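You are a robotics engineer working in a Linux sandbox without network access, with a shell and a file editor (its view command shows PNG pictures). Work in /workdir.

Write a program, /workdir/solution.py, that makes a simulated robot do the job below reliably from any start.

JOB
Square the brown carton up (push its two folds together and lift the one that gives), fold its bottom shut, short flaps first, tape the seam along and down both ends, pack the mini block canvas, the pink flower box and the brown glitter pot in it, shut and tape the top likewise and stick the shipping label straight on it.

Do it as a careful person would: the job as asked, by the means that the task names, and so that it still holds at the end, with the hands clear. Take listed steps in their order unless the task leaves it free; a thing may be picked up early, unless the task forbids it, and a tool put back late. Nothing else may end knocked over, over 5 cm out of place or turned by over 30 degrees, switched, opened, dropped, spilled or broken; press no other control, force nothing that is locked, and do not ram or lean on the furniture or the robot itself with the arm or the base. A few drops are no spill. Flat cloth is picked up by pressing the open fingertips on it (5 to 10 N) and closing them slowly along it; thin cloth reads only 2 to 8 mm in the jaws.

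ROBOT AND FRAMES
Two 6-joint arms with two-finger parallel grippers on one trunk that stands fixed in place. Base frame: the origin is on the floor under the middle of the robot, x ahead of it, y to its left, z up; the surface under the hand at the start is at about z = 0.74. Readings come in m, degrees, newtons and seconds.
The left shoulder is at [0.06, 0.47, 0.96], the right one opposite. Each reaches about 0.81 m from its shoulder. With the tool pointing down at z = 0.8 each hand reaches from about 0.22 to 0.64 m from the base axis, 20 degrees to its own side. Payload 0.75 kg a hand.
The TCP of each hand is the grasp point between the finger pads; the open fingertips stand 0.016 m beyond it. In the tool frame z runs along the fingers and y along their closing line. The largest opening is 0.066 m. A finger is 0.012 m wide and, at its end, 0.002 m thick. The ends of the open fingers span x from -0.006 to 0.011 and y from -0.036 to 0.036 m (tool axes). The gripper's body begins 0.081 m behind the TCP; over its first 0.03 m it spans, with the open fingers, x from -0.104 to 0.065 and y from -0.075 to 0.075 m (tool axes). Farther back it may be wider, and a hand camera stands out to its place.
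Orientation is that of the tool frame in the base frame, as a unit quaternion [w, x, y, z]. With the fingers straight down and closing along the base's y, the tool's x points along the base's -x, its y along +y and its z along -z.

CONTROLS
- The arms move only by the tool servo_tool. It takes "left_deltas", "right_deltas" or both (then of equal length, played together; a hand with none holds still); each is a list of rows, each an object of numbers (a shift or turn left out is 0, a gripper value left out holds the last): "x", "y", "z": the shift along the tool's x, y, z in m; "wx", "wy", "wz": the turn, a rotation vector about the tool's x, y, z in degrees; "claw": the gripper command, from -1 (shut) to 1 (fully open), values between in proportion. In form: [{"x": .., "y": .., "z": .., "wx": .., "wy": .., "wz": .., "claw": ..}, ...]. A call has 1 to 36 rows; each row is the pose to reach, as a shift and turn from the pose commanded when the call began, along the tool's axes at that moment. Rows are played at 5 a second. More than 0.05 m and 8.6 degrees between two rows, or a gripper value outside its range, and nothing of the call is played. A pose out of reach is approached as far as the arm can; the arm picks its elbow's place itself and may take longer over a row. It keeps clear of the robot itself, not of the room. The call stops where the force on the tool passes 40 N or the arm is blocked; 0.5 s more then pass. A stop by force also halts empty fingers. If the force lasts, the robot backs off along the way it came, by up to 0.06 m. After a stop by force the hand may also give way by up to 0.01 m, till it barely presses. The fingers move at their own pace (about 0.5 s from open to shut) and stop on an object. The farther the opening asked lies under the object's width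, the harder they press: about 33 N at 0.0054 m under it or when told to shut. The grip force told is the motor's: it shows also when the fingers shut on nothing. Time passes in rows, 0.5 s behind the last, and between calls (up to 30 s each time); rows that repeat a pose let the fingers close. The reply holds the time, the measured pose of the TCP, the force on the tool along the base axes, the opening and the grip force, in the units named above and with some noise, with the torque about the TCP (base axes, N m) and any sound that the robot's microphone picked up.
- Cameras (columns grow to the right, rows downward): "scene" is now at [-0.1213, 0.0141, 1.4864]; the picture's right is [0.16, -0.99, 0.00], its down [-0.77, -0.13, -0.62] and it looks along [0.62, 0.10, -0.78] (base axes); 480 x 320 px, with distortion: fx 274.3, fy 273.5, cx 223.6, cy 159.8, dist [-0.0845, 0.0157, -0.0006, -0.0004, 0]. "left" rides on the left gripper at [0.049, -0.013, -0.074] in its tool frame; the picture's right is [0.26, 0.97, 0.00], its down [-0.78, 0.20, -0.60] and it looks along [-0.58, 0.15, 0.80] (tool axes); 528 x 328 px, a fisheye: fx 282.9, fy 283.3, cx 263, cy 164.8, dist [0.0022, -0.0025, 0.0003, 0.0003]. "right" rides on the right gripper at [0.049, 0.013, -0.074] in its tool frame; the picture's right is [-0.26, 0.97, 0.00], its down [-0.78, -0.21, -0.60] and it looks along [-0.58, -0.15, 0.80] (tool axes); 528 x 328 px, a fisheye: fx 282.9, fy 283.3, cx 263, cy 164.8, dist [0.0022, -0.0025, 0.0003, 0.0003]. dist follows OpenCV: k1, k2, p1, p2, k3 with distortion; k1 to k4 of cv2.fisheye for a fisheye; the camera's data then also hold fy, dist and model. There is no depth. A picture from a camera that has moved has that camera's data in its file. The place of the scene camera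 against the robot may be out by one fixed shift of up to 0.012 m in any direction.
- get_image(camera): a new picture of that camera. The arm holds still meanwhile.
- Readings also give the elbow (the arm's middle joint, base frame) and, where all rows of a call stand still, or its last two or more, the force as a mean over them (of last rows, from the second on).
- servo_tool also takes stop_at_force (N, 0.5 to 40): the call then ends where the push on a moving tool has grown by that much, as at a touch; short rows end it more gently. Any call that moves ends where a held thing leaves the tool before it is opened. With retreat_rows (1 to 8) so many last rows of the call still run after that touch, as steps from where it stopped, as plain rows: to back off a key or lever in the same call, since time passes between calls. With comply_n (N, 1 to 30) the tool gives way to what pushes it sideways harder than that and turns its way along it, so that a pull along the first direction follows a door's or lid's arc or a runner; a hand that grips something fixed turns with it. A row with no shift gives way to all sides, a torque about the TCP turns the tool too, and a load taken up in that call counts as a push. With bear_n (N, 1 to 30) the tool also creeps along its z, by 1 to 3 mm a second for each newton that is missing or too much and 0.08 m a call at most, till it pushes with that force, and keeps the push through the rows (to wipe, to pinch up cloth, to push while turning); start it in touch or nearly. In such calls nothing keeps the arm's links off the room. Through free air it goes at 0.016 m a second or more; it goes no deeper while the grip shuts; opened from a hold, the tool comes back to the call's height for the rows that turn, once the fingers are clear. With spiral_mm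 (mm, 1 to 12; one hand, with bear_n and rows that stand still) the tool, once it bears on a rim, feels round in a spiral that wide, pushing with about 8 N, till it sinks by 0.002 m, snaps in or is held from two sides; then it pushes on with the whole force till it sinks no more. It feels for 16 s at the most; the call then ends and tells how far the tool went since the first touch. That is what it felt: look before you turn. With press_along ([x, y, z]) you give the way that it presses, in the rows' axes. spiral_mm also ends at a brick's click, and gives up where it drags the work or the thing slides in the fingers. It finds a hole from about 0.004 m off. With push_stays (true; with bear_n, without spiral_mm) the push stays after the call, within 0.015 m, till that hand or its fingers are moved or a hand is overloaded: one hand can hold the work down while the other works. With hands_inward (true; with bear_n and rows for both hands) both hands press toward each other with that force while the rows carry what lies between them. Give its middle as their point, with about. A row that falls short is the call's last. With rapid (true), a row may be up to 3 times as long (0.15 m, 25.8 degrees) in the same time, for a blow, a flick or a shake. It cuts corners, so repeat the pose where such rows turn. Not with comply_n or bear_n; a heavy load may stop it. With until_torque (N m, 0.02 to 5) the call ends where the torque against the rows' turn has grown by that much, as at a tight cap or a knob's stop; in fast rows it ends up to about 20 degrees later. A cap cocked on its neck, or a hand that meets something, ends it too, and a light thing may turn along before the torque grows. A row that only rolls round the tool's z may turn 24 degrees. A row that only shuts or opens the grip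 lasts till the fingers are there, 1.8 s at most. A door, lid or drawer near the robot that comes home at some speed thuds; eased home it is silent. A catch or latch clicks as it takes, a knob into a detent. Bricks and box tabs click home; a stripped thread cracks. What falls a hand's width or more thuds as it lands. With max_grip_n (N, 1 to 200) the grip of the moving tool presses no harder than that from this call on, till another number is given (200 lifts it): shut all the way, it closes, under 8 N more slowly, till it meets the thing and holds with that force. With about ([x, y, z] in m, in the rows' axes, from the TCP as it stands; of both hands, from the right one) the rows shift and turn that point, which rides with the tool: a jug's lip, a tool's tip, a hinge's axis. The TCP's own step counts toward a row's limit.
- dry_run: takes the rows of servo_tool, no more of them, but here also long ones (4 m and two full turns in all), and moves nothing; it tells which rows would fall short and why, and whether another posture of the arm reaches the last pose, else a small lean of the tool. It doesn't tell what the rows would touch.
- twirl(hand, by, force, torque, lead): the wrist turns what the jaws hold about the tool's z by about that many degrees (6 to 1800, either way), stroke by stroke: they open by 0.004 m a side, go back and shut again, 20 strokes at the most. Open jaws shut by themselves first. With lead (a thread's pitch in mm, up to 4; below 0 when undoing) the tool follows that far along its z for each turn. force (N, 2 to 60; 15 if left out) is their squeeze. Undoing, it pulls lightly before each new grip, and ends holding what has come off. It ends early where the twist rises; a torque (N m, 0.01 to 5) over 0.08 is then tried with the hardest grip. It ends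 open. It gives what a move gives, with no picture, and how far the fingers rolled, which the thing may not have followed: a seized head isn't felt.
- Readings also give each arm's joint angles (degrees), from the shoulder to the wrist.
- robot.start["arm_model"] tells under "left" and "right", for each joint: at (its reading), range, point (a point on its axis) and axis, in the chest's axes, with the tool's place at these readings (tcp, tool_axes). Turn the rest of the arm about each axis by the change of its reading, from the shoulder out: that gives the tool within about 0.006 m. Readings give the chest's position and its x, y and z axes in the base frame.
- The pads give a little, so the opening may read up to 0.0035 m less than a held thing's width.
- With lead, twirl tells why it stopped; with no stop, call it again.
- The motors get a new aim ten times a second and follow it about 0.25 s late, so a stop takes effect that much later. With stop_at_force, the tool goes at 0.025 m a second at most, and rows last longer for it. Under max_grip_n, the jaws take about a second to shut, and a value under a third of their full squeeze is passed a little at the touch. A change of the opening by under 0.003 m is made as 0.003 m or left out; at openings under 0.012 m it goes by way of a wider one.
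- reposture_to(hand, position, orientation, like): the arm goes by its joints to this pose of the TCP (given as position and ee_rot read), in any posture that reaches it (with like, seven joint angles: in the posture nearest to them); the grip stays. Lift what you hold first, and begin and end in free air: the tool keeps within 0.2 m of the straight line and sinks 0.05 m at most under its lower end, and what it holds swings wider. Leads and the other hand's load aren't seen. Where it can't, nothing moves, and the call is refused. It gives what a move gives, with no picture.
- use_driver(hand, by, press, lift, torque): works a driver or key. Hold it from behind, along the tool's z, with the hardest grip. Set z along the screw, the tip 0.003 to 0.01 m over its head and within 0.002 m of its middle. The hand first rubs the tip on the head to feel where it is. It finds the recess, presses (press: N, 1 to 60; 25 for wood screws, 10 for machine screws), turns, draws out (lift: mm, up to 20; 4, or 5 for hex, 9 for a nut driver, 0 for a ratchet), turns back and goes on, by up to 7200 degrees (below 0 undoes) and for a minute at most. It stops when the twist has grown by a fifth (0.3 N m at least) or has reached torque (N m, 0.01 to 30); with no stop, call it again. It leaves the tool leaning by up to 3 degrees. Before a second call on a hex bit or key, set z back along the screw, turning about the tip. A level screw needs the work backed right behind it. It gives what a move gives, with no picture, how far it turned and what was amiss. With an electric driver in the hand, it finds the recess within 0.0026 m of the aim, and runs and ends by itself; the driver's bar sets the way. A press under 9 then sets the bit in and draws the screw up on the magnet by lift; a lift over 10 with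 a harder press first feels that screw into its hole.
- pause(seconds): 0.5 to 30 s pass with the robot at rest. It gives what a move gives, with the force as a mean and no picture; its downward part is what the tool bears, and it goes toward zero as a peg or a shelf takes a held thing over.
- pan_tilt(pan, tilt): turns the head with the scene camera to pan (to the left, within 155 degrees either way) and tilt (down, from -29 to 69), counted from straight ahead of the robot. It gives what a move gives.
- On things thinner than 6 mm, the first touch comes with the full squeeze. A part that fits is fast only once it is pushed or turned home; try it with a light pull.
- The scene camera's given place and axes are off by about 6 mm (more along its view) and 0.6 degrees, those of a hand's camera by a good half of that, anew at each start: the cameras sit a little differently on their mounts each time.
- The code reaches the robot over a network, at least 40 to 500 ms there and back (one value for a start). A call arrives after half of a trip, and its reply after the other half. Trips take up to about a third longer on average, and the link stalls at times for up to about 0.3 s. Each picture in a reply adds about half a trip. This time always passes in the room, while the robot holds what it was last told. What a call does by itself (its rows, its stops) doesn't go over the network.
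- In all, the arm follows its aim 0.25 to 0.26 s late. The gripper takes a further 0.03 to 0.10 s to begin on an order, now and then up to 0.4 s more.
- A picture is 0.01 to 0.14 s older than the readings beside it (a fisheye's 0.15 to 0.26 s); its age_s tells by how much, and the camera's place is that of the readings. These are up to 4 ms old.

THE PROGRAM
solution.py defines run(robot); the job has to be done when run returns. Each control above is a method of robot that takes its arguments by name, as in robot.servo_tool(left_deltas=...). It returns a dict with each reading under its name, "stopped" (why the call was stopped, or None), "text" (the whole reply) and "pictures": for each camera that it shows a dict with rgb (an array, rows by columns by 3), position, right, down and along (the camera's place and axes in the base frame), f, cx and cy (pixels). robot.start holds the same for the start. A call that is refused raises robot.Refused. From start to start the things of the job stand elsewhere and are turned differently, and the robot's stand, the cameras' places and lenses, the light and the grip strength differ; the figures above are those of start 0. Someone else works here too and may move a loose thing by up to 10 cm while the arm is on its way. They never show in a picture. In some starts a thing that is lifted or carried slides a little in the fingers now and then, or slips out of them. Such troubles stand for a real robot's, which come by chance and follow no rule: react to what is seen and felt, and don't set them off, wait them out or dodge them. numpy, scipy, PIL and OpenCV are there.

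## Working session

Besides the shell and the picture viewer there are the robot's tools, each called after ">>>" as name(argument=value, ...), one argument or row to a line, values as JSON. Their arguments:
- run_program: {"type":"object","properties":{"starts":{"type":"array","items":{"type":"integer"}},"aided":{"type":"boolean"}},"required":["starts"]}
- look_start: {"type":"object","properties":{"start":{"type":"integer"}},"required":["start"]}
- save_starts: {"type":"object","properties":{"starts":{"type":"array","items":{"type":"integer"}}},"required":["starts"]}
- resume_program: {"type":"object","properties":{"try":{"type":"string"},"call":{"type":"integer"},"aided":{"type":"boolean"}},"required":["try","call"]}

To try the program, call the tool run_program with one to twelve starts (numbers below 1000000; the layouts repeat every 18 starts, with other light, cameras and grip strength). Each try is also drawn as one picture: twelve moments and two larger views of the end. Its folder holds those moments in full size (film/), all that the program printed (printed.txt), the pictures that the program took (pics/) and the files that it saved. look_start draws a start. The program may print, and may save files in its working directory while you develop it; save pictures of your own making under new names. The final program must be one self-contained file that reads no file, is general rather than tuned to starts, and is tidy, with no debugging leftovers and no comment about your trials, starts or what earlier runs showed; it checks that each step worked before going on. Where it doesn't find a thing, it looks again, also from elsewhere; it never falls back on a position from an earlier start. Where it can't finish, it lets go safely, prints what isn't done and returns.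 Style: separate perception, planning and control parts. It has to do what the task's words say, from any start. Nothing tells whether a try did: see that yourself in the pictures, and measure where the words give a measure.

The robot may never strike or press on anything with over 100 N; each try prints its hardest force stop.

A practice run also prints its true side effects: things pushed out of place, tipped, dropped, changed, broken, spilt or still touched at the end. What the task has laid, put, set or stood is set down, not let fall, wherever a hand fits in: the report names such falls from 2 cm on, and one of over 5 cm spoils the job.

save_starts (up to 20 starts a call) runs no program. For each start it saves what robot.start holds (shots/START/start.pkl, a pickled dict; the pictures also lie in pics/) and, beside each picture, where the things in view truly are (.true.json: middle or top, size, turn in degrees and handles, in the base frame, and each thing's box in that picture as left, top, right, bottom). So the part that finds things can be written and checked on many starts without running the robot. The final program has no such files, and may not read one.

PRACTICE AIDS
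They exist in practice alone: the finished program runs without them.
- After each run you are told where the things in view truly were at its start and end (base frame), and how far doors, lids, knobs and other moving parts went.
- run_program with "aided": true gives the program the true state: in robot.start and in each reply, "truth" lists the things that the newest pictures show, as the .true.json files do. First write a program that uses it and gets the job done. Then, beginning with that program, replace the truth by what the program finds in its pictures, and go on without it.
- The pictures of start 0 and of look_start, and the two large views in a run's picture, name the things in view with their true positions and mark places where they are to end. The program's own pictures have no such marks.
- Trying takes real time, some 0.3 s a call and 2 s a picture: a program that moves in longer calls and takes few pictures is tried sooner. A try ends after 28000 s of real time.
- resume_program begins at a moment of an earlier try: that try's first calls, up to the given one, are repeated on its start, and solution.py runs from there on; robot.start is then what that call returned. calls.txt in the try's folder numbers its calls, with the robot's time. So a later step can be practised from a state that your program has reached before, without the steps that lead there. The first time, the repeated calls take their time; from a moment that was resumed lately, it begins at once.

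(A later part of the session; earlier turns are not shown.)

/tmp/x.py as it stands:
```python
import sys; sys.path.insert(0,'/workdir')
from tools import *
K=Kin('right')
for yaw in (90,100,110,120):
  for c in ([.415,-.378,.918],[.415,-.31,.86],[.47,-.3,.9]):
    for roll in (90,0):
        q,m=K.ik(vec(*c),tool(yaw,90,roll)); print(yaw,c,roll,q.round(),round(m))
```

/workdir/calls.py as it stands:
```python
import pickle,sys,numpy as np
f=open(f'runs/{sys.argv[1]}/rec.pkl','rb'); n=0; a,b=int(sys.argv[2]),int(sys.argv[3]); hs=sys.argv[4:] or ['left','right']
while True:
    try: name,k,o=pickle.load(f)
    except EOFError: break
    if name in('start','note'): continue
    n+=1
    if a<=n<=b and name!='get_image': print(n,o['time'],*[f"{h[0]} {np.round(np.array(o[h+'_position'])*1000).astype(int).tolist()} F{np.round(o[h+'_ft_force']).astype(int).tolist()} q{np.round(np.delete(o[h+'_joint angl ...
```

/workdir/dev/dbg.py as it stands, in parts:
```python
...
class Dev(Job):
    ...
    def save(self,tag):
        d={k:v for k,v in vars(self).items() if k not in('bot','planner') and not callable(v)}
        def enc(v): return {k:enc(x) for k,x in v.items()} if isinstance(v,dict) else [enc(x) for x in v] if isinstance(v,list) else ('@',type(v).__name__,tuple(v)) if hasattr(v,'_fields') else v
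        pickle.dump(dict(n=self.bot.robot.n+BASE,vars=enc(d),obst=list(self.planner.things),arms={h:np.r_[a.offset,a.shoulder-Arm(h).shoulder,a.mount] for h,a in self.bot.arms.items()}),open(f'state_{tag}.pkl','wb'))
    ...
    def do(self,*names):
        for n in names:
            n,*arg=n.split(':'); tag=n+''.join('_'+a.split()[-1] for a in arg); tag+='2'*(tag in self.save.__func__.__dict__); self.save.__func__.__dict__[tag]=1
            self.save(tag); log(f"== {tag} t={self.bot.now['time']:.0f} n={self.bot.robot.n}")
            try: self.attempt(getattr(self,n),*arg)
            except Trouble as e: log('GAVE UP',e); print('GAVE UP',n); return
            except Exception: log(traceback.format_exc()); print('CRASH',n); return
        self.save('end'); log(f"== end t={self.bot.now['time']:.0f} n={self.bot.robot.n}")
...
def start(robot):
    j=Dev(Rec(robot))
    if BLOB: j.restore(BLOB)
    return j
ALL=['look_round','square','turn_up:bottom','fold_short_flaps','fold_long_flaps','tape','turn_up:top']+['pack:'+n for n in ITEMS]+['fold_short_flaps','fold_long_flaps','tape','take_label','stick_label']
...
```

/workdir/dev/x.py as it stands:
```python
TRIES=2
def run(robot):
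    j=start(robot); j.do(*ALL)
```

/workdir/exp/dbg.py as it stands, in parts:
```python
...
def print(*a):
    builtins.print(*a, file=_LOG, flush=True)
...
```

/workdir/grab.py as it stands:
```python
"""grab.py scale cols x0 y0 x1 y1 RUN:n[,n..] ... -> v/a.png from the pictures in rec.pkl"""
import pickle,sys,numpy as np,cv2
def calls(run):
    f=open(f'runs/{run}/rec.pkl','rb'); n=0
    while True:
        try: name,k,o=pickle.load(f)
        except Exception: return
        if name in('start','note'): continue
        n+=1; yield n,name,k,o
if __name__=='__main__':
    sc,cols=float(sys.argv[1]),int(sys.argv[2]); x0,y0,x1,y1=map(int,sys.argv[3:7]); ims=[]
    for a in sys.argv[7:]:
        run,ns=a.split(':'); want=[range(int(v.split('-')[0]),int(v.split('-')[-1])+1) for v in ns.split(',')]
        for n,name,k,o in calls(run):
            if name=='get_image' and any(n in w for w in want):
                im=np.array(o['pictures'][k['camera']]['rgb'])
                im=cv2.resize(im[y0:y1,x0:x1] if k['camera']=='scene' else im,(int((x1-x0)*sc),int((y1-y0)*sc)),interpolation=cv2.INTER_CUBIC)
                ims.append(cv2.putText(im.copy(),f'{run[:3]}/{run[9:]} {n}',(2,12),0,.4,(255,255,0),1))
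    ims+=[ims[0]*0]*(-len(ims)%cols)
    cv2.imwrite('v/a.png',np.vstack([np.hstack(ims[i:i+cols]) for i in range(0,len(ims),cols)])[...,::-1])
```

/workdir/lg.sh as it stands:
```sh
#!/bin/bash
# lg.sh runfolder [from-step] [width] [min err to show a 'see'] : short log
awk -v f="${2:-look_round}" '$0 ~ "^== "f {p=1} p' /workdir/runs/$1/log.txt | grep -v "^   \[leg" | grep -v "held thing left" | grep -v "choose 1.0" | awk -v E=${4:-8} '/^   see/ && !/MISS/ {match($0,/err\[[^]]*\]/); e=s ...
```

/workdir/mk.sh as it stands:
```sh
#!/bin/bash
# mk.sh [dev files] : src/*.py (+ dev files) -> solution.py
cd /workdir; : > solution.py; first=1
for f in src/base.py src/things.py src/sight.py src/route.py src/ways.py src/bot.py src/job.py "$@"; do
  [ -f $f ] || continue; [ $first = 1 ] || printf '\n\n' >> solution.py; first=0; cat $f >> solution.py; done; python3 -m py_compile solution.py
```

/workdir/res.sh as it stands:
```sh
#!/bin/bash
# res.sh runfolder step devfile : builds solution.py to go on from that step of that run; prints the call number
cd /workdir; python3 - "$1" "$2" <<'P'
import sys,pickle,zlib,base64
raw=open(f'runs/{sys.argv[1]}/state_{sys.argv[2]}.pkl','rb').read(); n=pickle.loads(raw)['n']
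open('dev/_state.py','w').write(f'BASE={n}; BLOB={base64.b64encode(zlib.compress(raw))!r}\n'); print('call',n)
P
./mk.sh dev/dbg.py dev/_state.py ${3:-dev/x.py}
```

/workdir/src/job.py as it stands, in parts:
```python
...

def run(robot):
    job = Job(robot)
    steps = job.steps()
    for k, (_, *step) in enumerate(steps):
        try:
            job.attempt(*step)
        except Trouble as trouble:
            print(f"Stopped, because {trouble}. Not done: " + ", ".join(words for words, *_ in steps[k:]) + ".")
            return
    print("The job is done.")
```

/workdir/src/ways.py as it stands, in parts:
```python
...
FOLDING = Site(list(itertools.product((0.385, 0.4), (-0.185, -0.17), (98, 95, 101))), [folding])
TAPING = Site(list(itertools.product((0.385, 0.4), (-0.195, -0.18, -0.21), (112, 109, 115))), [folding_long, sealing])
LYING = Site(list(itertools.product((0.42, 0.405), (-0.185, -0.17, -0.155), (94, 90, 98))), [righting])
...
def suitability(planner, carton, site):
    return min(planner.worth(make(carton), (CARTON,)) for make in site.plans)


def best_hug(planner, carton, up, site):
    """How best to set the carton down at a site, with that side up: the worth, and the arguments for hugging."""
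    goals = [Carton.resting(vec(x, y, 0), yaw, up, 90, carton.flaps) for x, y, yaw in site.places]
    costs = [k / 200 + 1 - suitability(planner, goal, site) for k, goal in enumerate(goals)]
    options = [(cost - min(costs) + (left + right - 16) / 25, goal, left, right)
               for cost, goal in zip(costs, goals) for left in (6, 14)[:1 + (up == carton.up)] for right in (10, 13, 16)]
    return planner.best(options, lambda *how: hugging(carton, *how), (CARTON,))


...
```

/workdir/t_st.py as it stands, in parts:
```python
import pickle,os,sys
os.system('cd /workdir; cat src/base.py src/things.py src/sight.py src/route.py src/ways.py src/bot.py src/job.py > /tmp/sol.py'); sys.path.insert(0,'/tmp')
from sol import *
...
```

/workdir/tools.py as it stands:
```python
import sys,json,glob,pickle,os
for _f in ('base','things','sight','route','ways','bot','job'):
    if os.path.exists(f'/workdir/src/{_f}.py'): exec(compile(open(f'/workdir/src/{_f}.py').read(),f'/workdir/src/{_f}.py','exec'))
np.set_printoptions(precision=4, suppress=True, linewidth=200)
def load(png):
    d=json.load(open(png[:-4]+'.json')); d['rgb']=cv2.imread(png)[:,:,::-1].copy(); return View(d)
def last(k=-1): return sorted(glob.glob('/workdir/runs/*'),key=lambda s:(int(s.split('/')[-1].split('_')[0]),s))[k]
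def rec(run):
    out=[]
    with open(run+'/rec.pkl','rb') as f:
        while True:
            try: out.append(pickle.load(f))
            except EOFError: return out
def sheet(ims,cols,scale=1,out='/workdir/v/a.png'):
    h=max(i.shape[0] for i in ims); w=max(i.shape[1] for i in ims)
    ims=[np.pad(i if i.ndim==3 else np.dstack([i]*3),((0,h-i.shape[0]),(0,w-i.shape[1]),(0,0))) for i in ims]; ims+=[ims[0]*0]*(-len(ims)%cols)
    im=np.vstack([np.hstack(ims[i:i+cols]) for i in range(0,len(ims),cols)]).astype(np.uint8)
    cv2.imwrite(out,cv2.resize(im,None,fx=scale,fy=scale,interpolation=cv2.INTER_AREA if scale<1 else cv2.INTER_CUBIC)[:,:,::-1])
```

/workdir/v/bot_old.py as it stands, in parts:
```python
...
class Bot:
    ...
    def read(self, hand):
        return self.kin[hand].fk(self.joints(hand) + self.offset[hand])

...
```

```bash
cd /workdir && python3 - <<'E'
s=open('src/ways.py').read()
s=s.replace("product((0.385, 0.4), (-0.195, -0.18, -0.21), (112, 109, 115))","product((0.382,), (-0.197, -0.183, -0.21), (113, 110, 116))")
s=s.replace("costs = [k / 200 + 1 - suitability(planner, goal, site) for k, goal in enumerate(goals)]","costs = [k / 50 - min(0.6, suitability(planner, goal, site)) for k, goal in enumerate(goals)]")
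open('src/ways.py','w').write(s)
E
cat > dev/x2.py <<'E'
TRIES=2
def run(robot):
    j=start(robot); j.do(*ALL[FIRST:])
E
cat > res2.sh <<'E'
#!/bin/bash
# res2.sh run tag : builds a program that goes on from that step to the end
cd /workdir; python3 - "$2" > dev/_x.py <<'P'
import sys
T='look_round square turn_up_bottom fold_short_flaps fold_long_flaps tape turn_up_top pack_canvas pack_box pack_pot fold_short_flaps2 fold_long_flaps2 tape2 take_label stick_label'.split()
k=T.index(sys.argv[1].replace('open','square'))
print(f'TRIES=2\ndef run(robot):\n    j=start(robot); j.save.__func__.__dict__.update(dict.fromkeys({T[:k]!r},1)); j.do(*ALL[{k}:])')
P
./res.sh $1 $2 dev/_x.py
E
chmod +x res2.sh; ./res2.sh 102_start0 turn_up_top
```

```text
call 252
```

>>> resume_program(
  try="102_start0",
  call=252,
  aided=true,
)

```text
start 0: the program ran to its end; ended at 485 s after 8 calls; force stops 1, the hardest at 50 N; side effects: none; picture: runs/103_start0/film.png
truly, at the start (base frame, m): brown carton middle [0.422, -0.118, 0.742], turned -86.0 degrees; mini block canvas middle [0.333, 0.07, 0.757], turned -72.0 degrees; brown carton inside top [0.373, -0.122, 0.823], turned -86.0 degrees; pink flower box middle [0.364, 0.203, 0.757], turned -141.0 degrees; brown glitter pot middle [0.497, 0.037, 0.76], turned -92.0 degrees; shipping label middle [0.49, 0.184, 0.815], turned -94.0 degrees; label feeder middle [0.516, 0.182, 0.777], turned -94.0 degrees; brown carton back bottom flap middle [0.339, -0.285, 0.751], turned to 0.0 degrees (shut 90.0, open 0.0); brown carton left bottom flap middle [0.328, -0.095, 0.748], turned to 0.0 degrees (shut 90.0, open 0.0); brown carton back wall middle [0.435, -0.278, 0.751], turned to 178.0 degrees (shut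 90.0, open 0.0); brown carton left wall middle [0.42, -0.088, 0.748], turned to 2.0 degrees (shut 90.0, open 0.0); brown carton front bottom flap middle [0.326, -0.125, 0.742], turned to 0.0 degrees (shut 90.0, open 0.0); brown carton back top flap middle [0.531, -0.27, 0.751], turned to 0.0 degrees (shut 90.0, open 0.0); brown carton left top flap middle [0.512, -0.081, 0.748], turned to 0.0 degrees (shut 90.0, open 0.0); brown carton front top flap middle [0.518, -0.111, 0.742], turned to 0.0 degrees (shut 90.0, open 0.0); carton leaflet middle [0.728, -0.132, 0.873], turned -94.0 degrees
truly, at the end (base frame, m): brown carton middle [0.363, -0.087, 0.876], turned -39.0 degrees; mini block canvas middle [0.38, 0.319, 0.757], turned -109.0 degrees; pink flower box middle [0.364, 0.203, 0.757], turned -141.0 degrees; brown glitter pot middle [0.541, 0.062, 0.76], turned -63.0 degrees; shipping label middle [0.49, 0.184, 0.815], turned -94.0 degrees; brown carton left wall middle [0.329, 0.045, 0.876], turned to 87.6 degrees (shut 90.0, open 0.0); brown carton left bottom flap middle [0.359, 0.018, 0.925], turned to 94.3 degrees (shut 90.0, open 0.0); brown carton back bottom flap middle [0.47, 0.037, 0.973], turned to -0.3 degrees (shut 90.0, open 0.0); label feeder middle [0.516, 0.182, 0.777], turned -94.0 degrees; brown carton back wall middle [0.47, 0.037, 0.876], turned to 92.4 degrees (shut 90.0, open 0.0); brown carton left top flap middle [0.329, 0.045, 0.784], turned to 0.0 degrees (shut 90.0, open 0.0); red tape gun middle [0.537, -0.45, 0.769], turned -9.0 degrees; brown carton front bottom flap middle [0.382, -0.062, 0.958], turned to 51.1 degrees (shut 90.0, open 0.0); brown carton back top flap middle [0.469, 0.037, 0.78], turned to 0.5 degrees (shut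 90.0, open 0.0); brown carton right bottom flap middle [0.473, -0.068, 0.926], turned to 92.7 degrees (shut 90.0, open 0.0); brown carton front top flap middle [0.363, -0.087, 0.78], turned to 0.6 degrees (shut 90.0, open 0.0)
truly, parts that move: brown carton back bottom flap turns from 90 (shut) to 0 (open) degrees: 0 at the start, -3.2 to 11.3 on the way, -0.3 at the end; brown carton left bottom flap turns from 90 (shut) to 0 (open) degrees: 0 at the start, 0 to 168.1 on the way, 94.3 at the end; brown carton back wall turns from 90 (shut) to 0 (open) degrees: 178 at the start, 45 to 178 on the way, 92.4 at the end; brown carton left wall turns from 90 (shut) to 0 (open) degrees: 2 at the start, 2 to 135 on the way, 87.6 at the end; brown carton front bottom flap turns from 90 (shut) to 0 (open) degrees: 0 at the start, -1.5 to 90.4 on the way, 51.1 at the end; brown carton back top flap turns from 90 (shut) to 0 (open) degrees: 0 at the start, -1.4 to 1.8 on the way, 0.5 at the end; brown carton left top flap turns from 90 (shut) to 0 (open) degrees: 0 at the start, 0 to 0 on the way, 0 at the end; brown carton front top flap turns from 90 (shut) to 0 (open) degrees: 0 at the start, -1.7 to 2.8 on the way, 0.6 at the end
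trouble: the hands have no room or no reach to turn the carton over
trouble: the hands have no room or no reach to turn the carton over
GAVE UP turn_up
```

```bash
cd /workdir && ./lg.sh $(ls runs | tail -1) turn_up_top 150
```

```text
== turn_up_top t=465 n=0
 see n=1 carton [0.402 -0.05 ] 148 s0.47 err[-14 -24 -1] 7 tilt0 bw=92 fBf=51 lBf=94 lw=88 lsr=7
 hug front suit0.9 -6.96 [0.42 -0.185] 94 [6, 16] 3s
 hug bottom suit1.0 -36.61 [0.385 -0.185] 98 [6, 16] 3s
 hug front suit0.9 -3.27 [0.42 -0.185] 94 [6, 16] 3s
TROUBLE n=3 t=465 the hands have no room or no reach to turn the carton over
 recovered n=5
 hug front suit0.9 -3.26 [0.42 -0.185] 94 [6, 16] 2s
 hug bottom suit1.0 -36.31 [0.385 -0.185] 98 [6, 16] 3s
 hug front suit0.9 -3.25 [0.42 -0.185] 94 [6, 16] 3s
TROUBLE n=8 t=480 the hands have no room or no reach to turn the carton over
 recovered n=8
GAVE UP the hands have no room or no reach to turn the carton over
```

```bash
cd /workdir; ./mk.sh dev/dbg.py dev/x.py
```

```text
(no output)
```

>>> run_program(
  starts=[0,3],
  aided=true,
)

```text
start 0: the program ran to its end; ended at 743 s after 379 calls; force stops 1, the hardest at 44 N; side effects: none; picture: runs/104_start0/film.png
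truly, at the start (base frame, m): brown carton middle [0.422, -0.118, 0.742], turned -86.0 degrees; mini block canvas middle [0.333, 0.07, 0.757], turned -72.0 degrees; brown carton inside top [0.373, -0.122, 0.823], turned -86.0 degrees; pink flower box middle [0.364, 0.203, 0.757], turned -141.0 degrees; brown glitter pot middle [0.497, 0.037, 0.76], turned -92.0 degrees; shipping label middle [0.49, 0.184, 0.815], turned -94.0 degrees; label feeder middle [0.516, 0.182, 0.777], turned -94.0 degrees; brown carton back bottom flap middle [0.339, -0.285, 0.751], turned to 0.0 degrees (shut 90.0, open 0.0); brown carton left bottom flap middle [0.328, -0.095, 0.748], turned to 0.0 degrees (shut 90.0, open 0.0); brown carton back wall middle [0.435, -0.278, 0.751], turned to 178.0 degrees (shut 90.0, open 0.0); brown carton left wall middle [0.42, -0.088, 0.748], turned to 2.0 degrees (shut 90.0, open 0.0); brown carton front bottom flap middle [0.326, -0.125, 0.742], turned to 0.0 degrees (shut 90.0, open 0.0); brown carton back top flap middle [0.531, -0.27, 0.751], turned to 0.0 degrees (shut 90.0, open 0.0); brown carton left top flap middle [0.512, -0.081, 0.748], turned to 0.0 degrees (shut 90.0, open 0.0); brown carton front top flap middle [0.518, -0.111, 0.742], turned to 0.0 degrees (shut 90.0, open 0.0); carton leaflet middle [0.728, -0.132, 0.873], turned -94.0 degrees
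truly, at the end (base frame, m): brown carton middle [0.387, -0.059, 0.797], turned -119.0 degrees; mini block canvas middle [0.333, 0.019, 0.765], turned -89.0 degrees; brown carton inside top [0.315, -0.019, 0.748], turned -119.0 degrees; pink flower box middle [0.364, 0.203, 0.757], turned -141.0 degrees; brown glitter pot middle [0.497, 0.037, 0.76], turned -92.0 degrees; shipping label middle [0.49, 0.184, 0.815], turned -94.0 degrees; brown carton left top flap middle [0.369, 0.077, 0.89], turned to -1.5 degrees (shut 90.0, open 0.0); brown carton back top flap middle [0.241, 0.016, 0.894], turned to -0.7 degrees (shut 90.0, open 0.0); brown carton left wall middle [0.369, 0.076, 0.797], turned to 87.6 degrees (shut 90.0, open 0.0); label feeder middle [0.516, 0.182, 0.777], turned -94.0 degrees; red tape gun middle [0.535, -0.507, 0.769], turned -5.0 degrees; brown carton back wall middle [0.241, 0.016, 0.797], turned to 92.4 degrees (shut 90.0, open 0.0); brown carton left bottom flap middle [0.35, 0.039, 0.746], turned to 90.7 degrees (shut 90.0, open 0.0); brown carton front top flap middle [0.387, -0.059, 0.894], turned to -1.0 degrees (shut 90.0, open 0.0); brown carton right top flap middle [0.259, -0.119, 0.89], turned to -0.0 degrees (shut 90.0, open 0.0); brown carton front bottom flap middle [0.351, -0.039, 0.742], turned to 90.3 degrees (shut 90.0, open 0.0)
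truly, parts that move: brown carton back bottom flap turns from 90 (shut) to 0 (open) degrees: 0 at the start, -1.5 to 90.5 on the way, 90.4 at the end; brown carton left bottom flap turns from 90 (shut) to 0 (open) degrees: 0 at the start, 0 to 169.6 on the way, 90.7 at the end; brown carton back wall turns from 90 (shut) to 0 (open) degrees: 178 at the start, 45 to 178 on the way, 92.4 at the end; brown carton left wall turns from 90 (shut) to 0 (open) degrees: 2 at the start, 2 to 135 on the way, 87.6 at the end; brown carton front bottom flap turns from 90 (shut) to 0 (open) degrees: 0 at the start, -0.9 to 90.5 on the way, 90.3 at the end; brown carton back top flap turns from 90 (shut) to 0 (open) degrees: 0 at the start, -1.1 to 2 on the way, -0.7 at the end; brown carton left top flap turns from 90 (shut) to 0 (open) degrees: 0 at the start, -1.5 to 0 on the way, -1.5 at the end; brown carton front top flap turns from 90 (shut) to 0 (open) degrees: 0 at the start, -1 to 1.3 on the way, -1 at the end
trouble: the right hand does not get to [0.35 0.09 0.86]
trouble: a hand was stopped (stopped in row 6 (right hand): the force
GAVE UP pack

start 3: the program ran to its end; ended at 1496 s after 680 calls; force stops 0; side effects: none; picture: runs/104_start3/film.png
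truly, at the start (base frame, m): brown carton middle [0.385, -0.14, 0.742], turned -90.0 degrees; mini block canvas middle [0.3, 0.05, 0.757], turned -87.0 degrees; brown carton inside top [0.335, -0.14, 0.823], turned -90.0 degrees; pink flower box middle [0.321, 0.221, 0.757], turned 178.0 degrees; brown glitter pot middle [0.404, 0.107, 0.76], turned -8.0 degrees; shipping label middle [0.495, 0.125, 0.815], turned -90.0 degrees; label feeder middle [0.521, 0.125, 0.777], turned -90.0 degrees; brown carton left bottom flap middle [0.293, -0.11, 0.748], turned to 0.0 degrees (shut 90.0, open 0.0); brown carton front bottom flap middle [0.289, -0.14, 0.742], turned to 0.0 degrees (shut 90.0, open 0.0); brown carton left wall middle [0.385, -0.11, 0.748], turned to 2.0 degrees (shut 90.0, open 0.0); brown carton back bottom flap middle [0.289, -0.3, 0.751], turned to 0.0 degrees (shut 90.0, open 0.0); brown carton back wall middle [0.385, -0.3, 0.751], turned to 178.0 degrees (shut 90.0, open 0.0); brown carton left top flap middle [0.477, -0.11, 0.748], turned to 0.0 degrees (shut 90.0, open 0.0); brown carton front top flap middle [0.481, -0.14, 0.742], turned to 0.0 degrees (shut 90.0, open 0.0); brown carton back top flap middle [0.481, -0.3, 0.751], turned to 0.0 degrees (shut 90.0, open 0.0)
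truly, at the end (base frame, m): brown carton middle [0.46, -0.16, 0.797], turned -68.0 degrees; shipping label middle [0.495, 0.125, 0.815], turned -90.0 degrees; red tape gun middle [0.417, -0.564, 0.769], turned 7.0 degrees; brown carton right top flap middle [0.411, -0.26, 0.846], turned to 95.1 degrees (shut 90.0, open 0.0); brown carton right wall middle [0.427, -0.297, 0.797], turned to 87.6 degrees (shut 90.0, open 0.0); brown carton back top flap middle [0.348, -0.212, 0.853], turned to 90.4 degrees (shut 90.0, open 0.0); brown carton back wall middle [0.311, -0.227, 0.797], turned to 92.4 degrees (shut 90.0, open 0.0); label feeder middle [0.521, 0.125, 0.777], turned -90.0 degrees; brown carton front top flap middle [0.422, -0.175, 0.853], turned to 90.4 degrees (shut 90.0, open 0.0); brown carton left top flap middle [0.36, -0.127, 0.845], turned to 95.6 degrees (shut 90.0, open 0.0); brown carton left wall middle [0.343, -0.09, 0.797], turned to 87.6 degrees (shut 90.0, open 0.0)
truly, parts that move: brown carton left bottom flap turns from 90 (shut) to 0 (open) degrees: 0 at the start, 0 to 164.8 on the way, 89.7 at the end; brown carton front bottom flap turns from 90 (shut) to 0 (open) degrees: 0 at the start, -0.3 to 90.5 on the way, 90.1 at the end; brown carton left wall turns from 90 (shut) to 0 (open) degrees: 2 at the start, 2 to 135 on the way, 87.6 at the end; brown carton back bottom flap turns from 90 (shut) to 0 (open) degrees: 0 at the start, -0.8 to 90.5 on the way, 90 at the end; brown carton back wall turns from 90 (shut) to 0 (open) degrees: 178 at the start, 45 to 178 on the way, 92.4 at the end; brown carton left top flap turns from 90 (shut) to 0 (open) degrees: 0 at the start, 0 to 164.1 on the way, 95.6 at the end; brown carton front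 top flap turns from 90 (shut) to 0 (open) degrees: 0 at the start, -0.7 to 90.4 on the way, 90.4 at the end; brown carton back top flap turns from 90 (shut) to 0 (open) degrees: 0 at the start, -1.3 to 90.4 on the way, 90.4 at the end
trouble: the tape is not all on
trouble: the tape is not all on
GAVE UP tape
```

```bash
cd /workdir; ./lg.sh 104_start0 square 150 | grep -v "roll \[-\|gun slip" ; echo; ./lg.sh 104_start3 square 150 | grep -v "roll \[-\|gun slip"
```

```text
== square t=89 n=49
 choose 0.07 [0, array([0.4 , -0.06, 0.74])] 1s
 sure 0.39 bw=148 lw=32 rw=32
 recognised n=99 back [0.399 -0.188] 90 a79 err[-2 8 -0] -0 tilt3 bw=102 lw=78 rw=78
== turn_up_bottom t=175 n=99
 see n=100 carton [0.399 -0.188] 90 s0.84 err[-2 8 -0] -0 tilt3 bw=102 lw=78 rw=78
 hug bottom suit1.0 0.9 [0.385 -0.185] 95 [6, 10] 1s
 see n=101 carton [0.399 -0.188] 90 s0.84 err[-2 8 -0] -0 tilt3 bw=102 lw=78 rw=78
 recognised n=117 bottom [0.388 -0.185] 94 a90 err[-1 5 -1] -1 tilt0 bw=92 rw=88
== fold_short_flaps t=215 n=117
== fold_long_flaps t=300 n=163
 hug bottom suit0.7 1.0 [0.382 -0.197] 113 [6, 10] 1s
 recognised n=181 bottom [0.381 -0.2 ] 115 a90 err[-0 3 -1] 1 tilt0 bw=92 lBf=99 rBf=99 rw=88
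 sure 0.50 bBf=48 bw=92 fBf=52 lBf=99 rBf=99 rw=88
== tape t=369 n=196
 roll [0.085 0.012 50 2 -6 ] -> [91 2 11] [-1 -12 -0] rip, rip, rip, rip
 roll [0.136 -0.014 30 ] -> [135 -0 -12] [0 -18 -6] rip
 roll [0.126 -0.052 26 -6 -1 0.006] -> [124 2 -49] [-4 5 0] rip, rip
 roll [0.126 -0.046 38 -7 0 0.008] -> [115 4 -43] [-2 24 -6] 
 roll [0.126 -0.044 44 -7 0 0.008] -> [113 3 -39] [-1 25 -6] snap
 tape [69 64 64 63 63 63 62 62 63 63 62]
 tape [80 77 75 58 40 38 39 37 38 -1 -1 0]
 tape [84 81 61 64 65 63 59 61 46 -2 0 -1]
== turn_up_top t=495 n=253
 hug front suit0.9 -0.62 [0.42 -0.185] 94 [6, 16] 3s
 hug bottom suit1.0 1.0 [0.385 -0.185] 98 [6, 10] 1s
 recognised n=271 bottom [0.386 -0.187] 98 a90 err[-1 4 -1] -1 tilt0 bBf=90 bw=92 fBf=90 lBf=98 rBf=99 rw=88
 hug front suit0.9 0.65 [0.42 -0.185] 94 [6, 13] 3s
 recognised n=289 front [0.423 -0.182] 94 a90 err[-2 8 0] -0 tilt1 bBf=90 bw=92 fBf=90 rBf=98 rw=88
 see n=290 carton [0.423 -0.182] 93 s0.81 err[-1 8 0] -1 tilt1 bBf=90 bw=92 fBf=90 rBf=98 rw=88
 hug top suit1.0 0.8 [0.385 -0.185] 98 [6, 10] 1s
 see n=291 carton [0.423 -0.182] 94 s0.81 err[-2 8 0] -0 tilt1 bBf=90 bw=92 fBf=90 rBf=98 rw=88
 see n=296 carton [0.423 -0.182] 94 s0.80 err[-1 9 0] -0 tilt1 bBf=90 bw=92 fBf=90 lBf=97 lw=88 rBf=98 rw=88
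 recognised n=308 top [0.385 -0.183] 96 a90 err[-5 7 2] -0 tilt0 bBf=90 bw=92 lw=88 rBf=96 rw=88
== pack_canvas t=611 n=308
TROUBLE n=342 t=671 the right hand does not get to [0.35 0.09 0.86]
 recovered n=343
 inside {'teal': 0, 'pink': 1, 'orange': 3}
 see n=370 carton [0.369 -0.175] 91 s0.64 err[-21 14 2] -6 tilt0 bw=92 fBf=90 lBf=95 lw=88 rBf=96 rw=88
 !! call 373 STOP row 6 (right hand): the force on the tool passed its limit at 44 N
TROUBLE n=373 t=727 stop
 recovered n=379
GAVE UP stop

== square t=110 n=52
 see n=68 er pot* [0.406 0.177] 0 s0.85 err[8 -3 0] 0
 choose -0.21 [0.035, array([0.4 , -0.06, 0.74])] 1s
 sure 0.43 bw=147 lw=33 rw=33
 recognised n=186 back [0.402 -0.185] 88 a80 err[4 -1 -1] -1 tilt3 bw=101 lw=79 rw=79
== turn_up_bottom t=362 n=186
 hug bottom suit1.0 1.0 [0.385 -0.185] 98 [6, 10] 1s
 recognised n=205 bottom [0.386 -0.186] 97 a90 err[2 -3 -1] -1 tilt0 bw=90 rw=90
== fold_short_flaps t=409 n=205
== fold_long_flaps t=503 n=250
 hug bottom suit0.9 1.0 [0.382 -0.197] 113 [6, 10] 1s
 recognised n=268 bottom [0.38 -0.202] 115 a90 err[3 -5 -1] 0 tilt0 bw=92 lBf=97 rBf=97 rw=88
 sure 0.57 bBf=48 bw=92 fBf=53 lBf=97 lw=88 rBf=97 rw=88
== tape t=581 n=283
 roll [0.085 0.012 50 2 -6 ] -> [93 1 8] [-1 -13 -2] rip, rip, rip, rip
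 roll [0.136 -0.014 30 ] -> [136 1 -16] [1 -20 -5] rip
 roll [0.126 -0.052 26 -6 -1 0.006] -> [114 2 -48] [-2 6 -1] rip, rip
 roll [0.126 -0.046 38 -7 0 0.008] -> [100 6 -38] [0 26 -4] 
 roll [0.126 -0.044 44 -7 0 0.008] -> [98 6 -37] [-0 18 -6] snap
 !! call 322 STOP short
 tape [71 64 64 63 62 63 63 63 63 63 63]
 tape [77 67 43 38 36 37 34 36 37 5 0 0]
 tape [84 80 67 51 49 49 50 48 1 0 1 -1]
== turn_up_top t=716 n=341
 hug front suit1.0 0.14 [0.42 -0.185] 94 [6, 16] 2s
 hug bottom suit1.0 1.0 [0.385 -0.185] 98 [6, 10] 1s
 recognised n=359 bottom [0.388 -0.187] 94 a90 err[4 -3 -1] -4 tilt0 bBf=90 bw=92 fBf=90 lBf=97 rBf=97 rw=88
 hug front suit1.0 1.0 [0.42 -0.185] 94 [6, 10] 1s
 recognised n=377 front [0.422 -0.183] 94 a90 err[0 0 0] -1 tilt1 bBf=90 bw=92 fBf=90 rBf=97 rw=88
 hug top suit1.0 1.0 [0.385 -0.185] 98 [6, 10] 1s
 recognised n=396 top [0.385 -0.184] 97 a90 err[-0 -2 2] -1 tilt0 bBf=90 bw=92 lw=88 rBf=94 rw=88
== pack_canvas t=844 n=396
 see n=419 carton [0.366 -0.172] 89 s0.61 err[-20 9 2] -9 tilt0 bw=92 fBf=90 lBf=94 lw=88 rBf=94 rw=88
 inside {'teal': 29, 'pink': 2, 'orange': 6}
== pack_box t=911 n=429
 see n=433 er box* [0.329 0.218] -92 s0.80 err[8 -3 0] -0
 inside {'teal': 12, 'pink': 19, 'orange': 9}
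== pack_pot t=979 n=461
 inside {'teal': 11, 'pink': 10, 'orange': 27}
== fold_short_flaps2 t=1042 n=492
== fold_long_flaps2 t=1135 n=535
 hug top suit1.0 0.83 [0.382 -0.197] 113 [6, 16] 2s
 recognised n=553 top [0.382 -0.196] 111 a90 err[-0 -2 2] -1 tilt0 bBf=90 bw=92 fBf=90 ltf=96 rBf=90 rtf=95 rw=88
 sure 0.74 bBf=90 btf=53 bw=92 fBf=90 ftf=48 ltf=96 rBf=90 rtf=95 rw=88
== tape2 t=1217 n=568
 roll [0.085 0.012 50 2 -6 ] -> [92 1 7] [-1 -11 2] rip, rip, rip, rip
 roll [0.136 -0.014 30 ] -> [135 -1 -14] [-1 -23 -4] rip
 roll [0.126 -0.052 26 -6 -1 0.006] -> [108 3 -49] [-3 8 -2] 
 roll [0.126 -0.046 38 -7 0 0.008] -> [99 7 -39] [2 16 -10] snap
 tape [63 64 64 64 64 62 62 62 62 62 63]
 tape [23 24 22 2 0 -1 0 -1 27 26 27 26]
 tape [68 69 68 45 43 42 41 41 40 36 36 35]
TROUBLE n=624 t=1358 the tape is not all on
 recovered n=624
 roll [0.085 0.012 50 2 -6 ] -> [93 -0 7] [-1 -13 2] rip, rip, rip, rip
 roll [0.136 -0.014 30 ] -> [136 -1 -15] [0 -23 -3] rip
 roll [0.126 -0.052 26 -6 -1 0.006] -> [111 3 -46] [-2 5 -0] rip
 roll [0.126 -0.046 38 -7 0 0.008] -> [100 6 -39] [2 26 -9] snap
 tape [64 65 63 64 64 63 62 64 62 63 64]
 tape [60 60 31 0 0 1 0 0 27 25 26 26]
 tape [68 66 51 42 42 43 41 43 39 36 35 35]
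TROUBLE n=680 t=1496 the tape is not all on
 recovered n=680
GAVE UP the tape is not all on
```

```bash
cd /workdir && ls -l --time-style=full-iso runs/104_start*/state_look_round.pkl runs/104_start*/log.txt | awk '{print $7,$9}'; python3 calls.py 104_start3 594 600 | cut -c1-170; python3 grab.py 1.9 3 120 60 340 220 104_start3:419,614-624,596 104_start0:370
```

```text
07:56:56.251144924 runs/104_start0/log.txt
07:45:02.413666860 runs/104_start0/state_look_round.pkl
08:09:46.539110331 runs/104_start3/log.txt
07:45:00.970280278 runs/104_start3/state_look_round.pkl
594 1280.3 l [412 -100 892] F[-15 14 2] q[46 56 51 63 57 -90] g0 r [321 -29 1035] F[-1 -12 2] q[80 21 88 -68 72 -120] g22  heard: rip, rip, rip, rip
595 1282.0 l [412 -100 892] F[-15 13 3] q[46 56 51 63 57 -90] g0 r [316 -17 1033] F[-1 -11 2] q[80 24 84 -68 74 -122] g22 
597 1285.8 l [412 -101 865] F[9 -8 26] q[45 58 52 66 55 -94] g0 r [316 -17 1032] F[-1 -12 2] q[80 24 84 -68 74 -122] g22 
598 1292.1 l [412 -101 865] F[8 -8 26] q[45 58 52 66 55 -94] g0 r [279 71 969] F[-1 -23 -4] q[87 54 48 -73 92 -140] g22  heard: rip
599 1295.8 l [412 -101 865] F[8 -8 25] q[45 58 52 66 55 -94] g0 r [293 61 918] F[-3 8 -2] q[86 60 49 -75 93 -139] g23 
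600 1298.7 l [412 -101 865] F[8 -8 25] q[45 58 52 66 55 -94] g0 r [310 36 954] F[2 16 -10] q[83 47 63 -71 86 -131] g24  heard: snap
```

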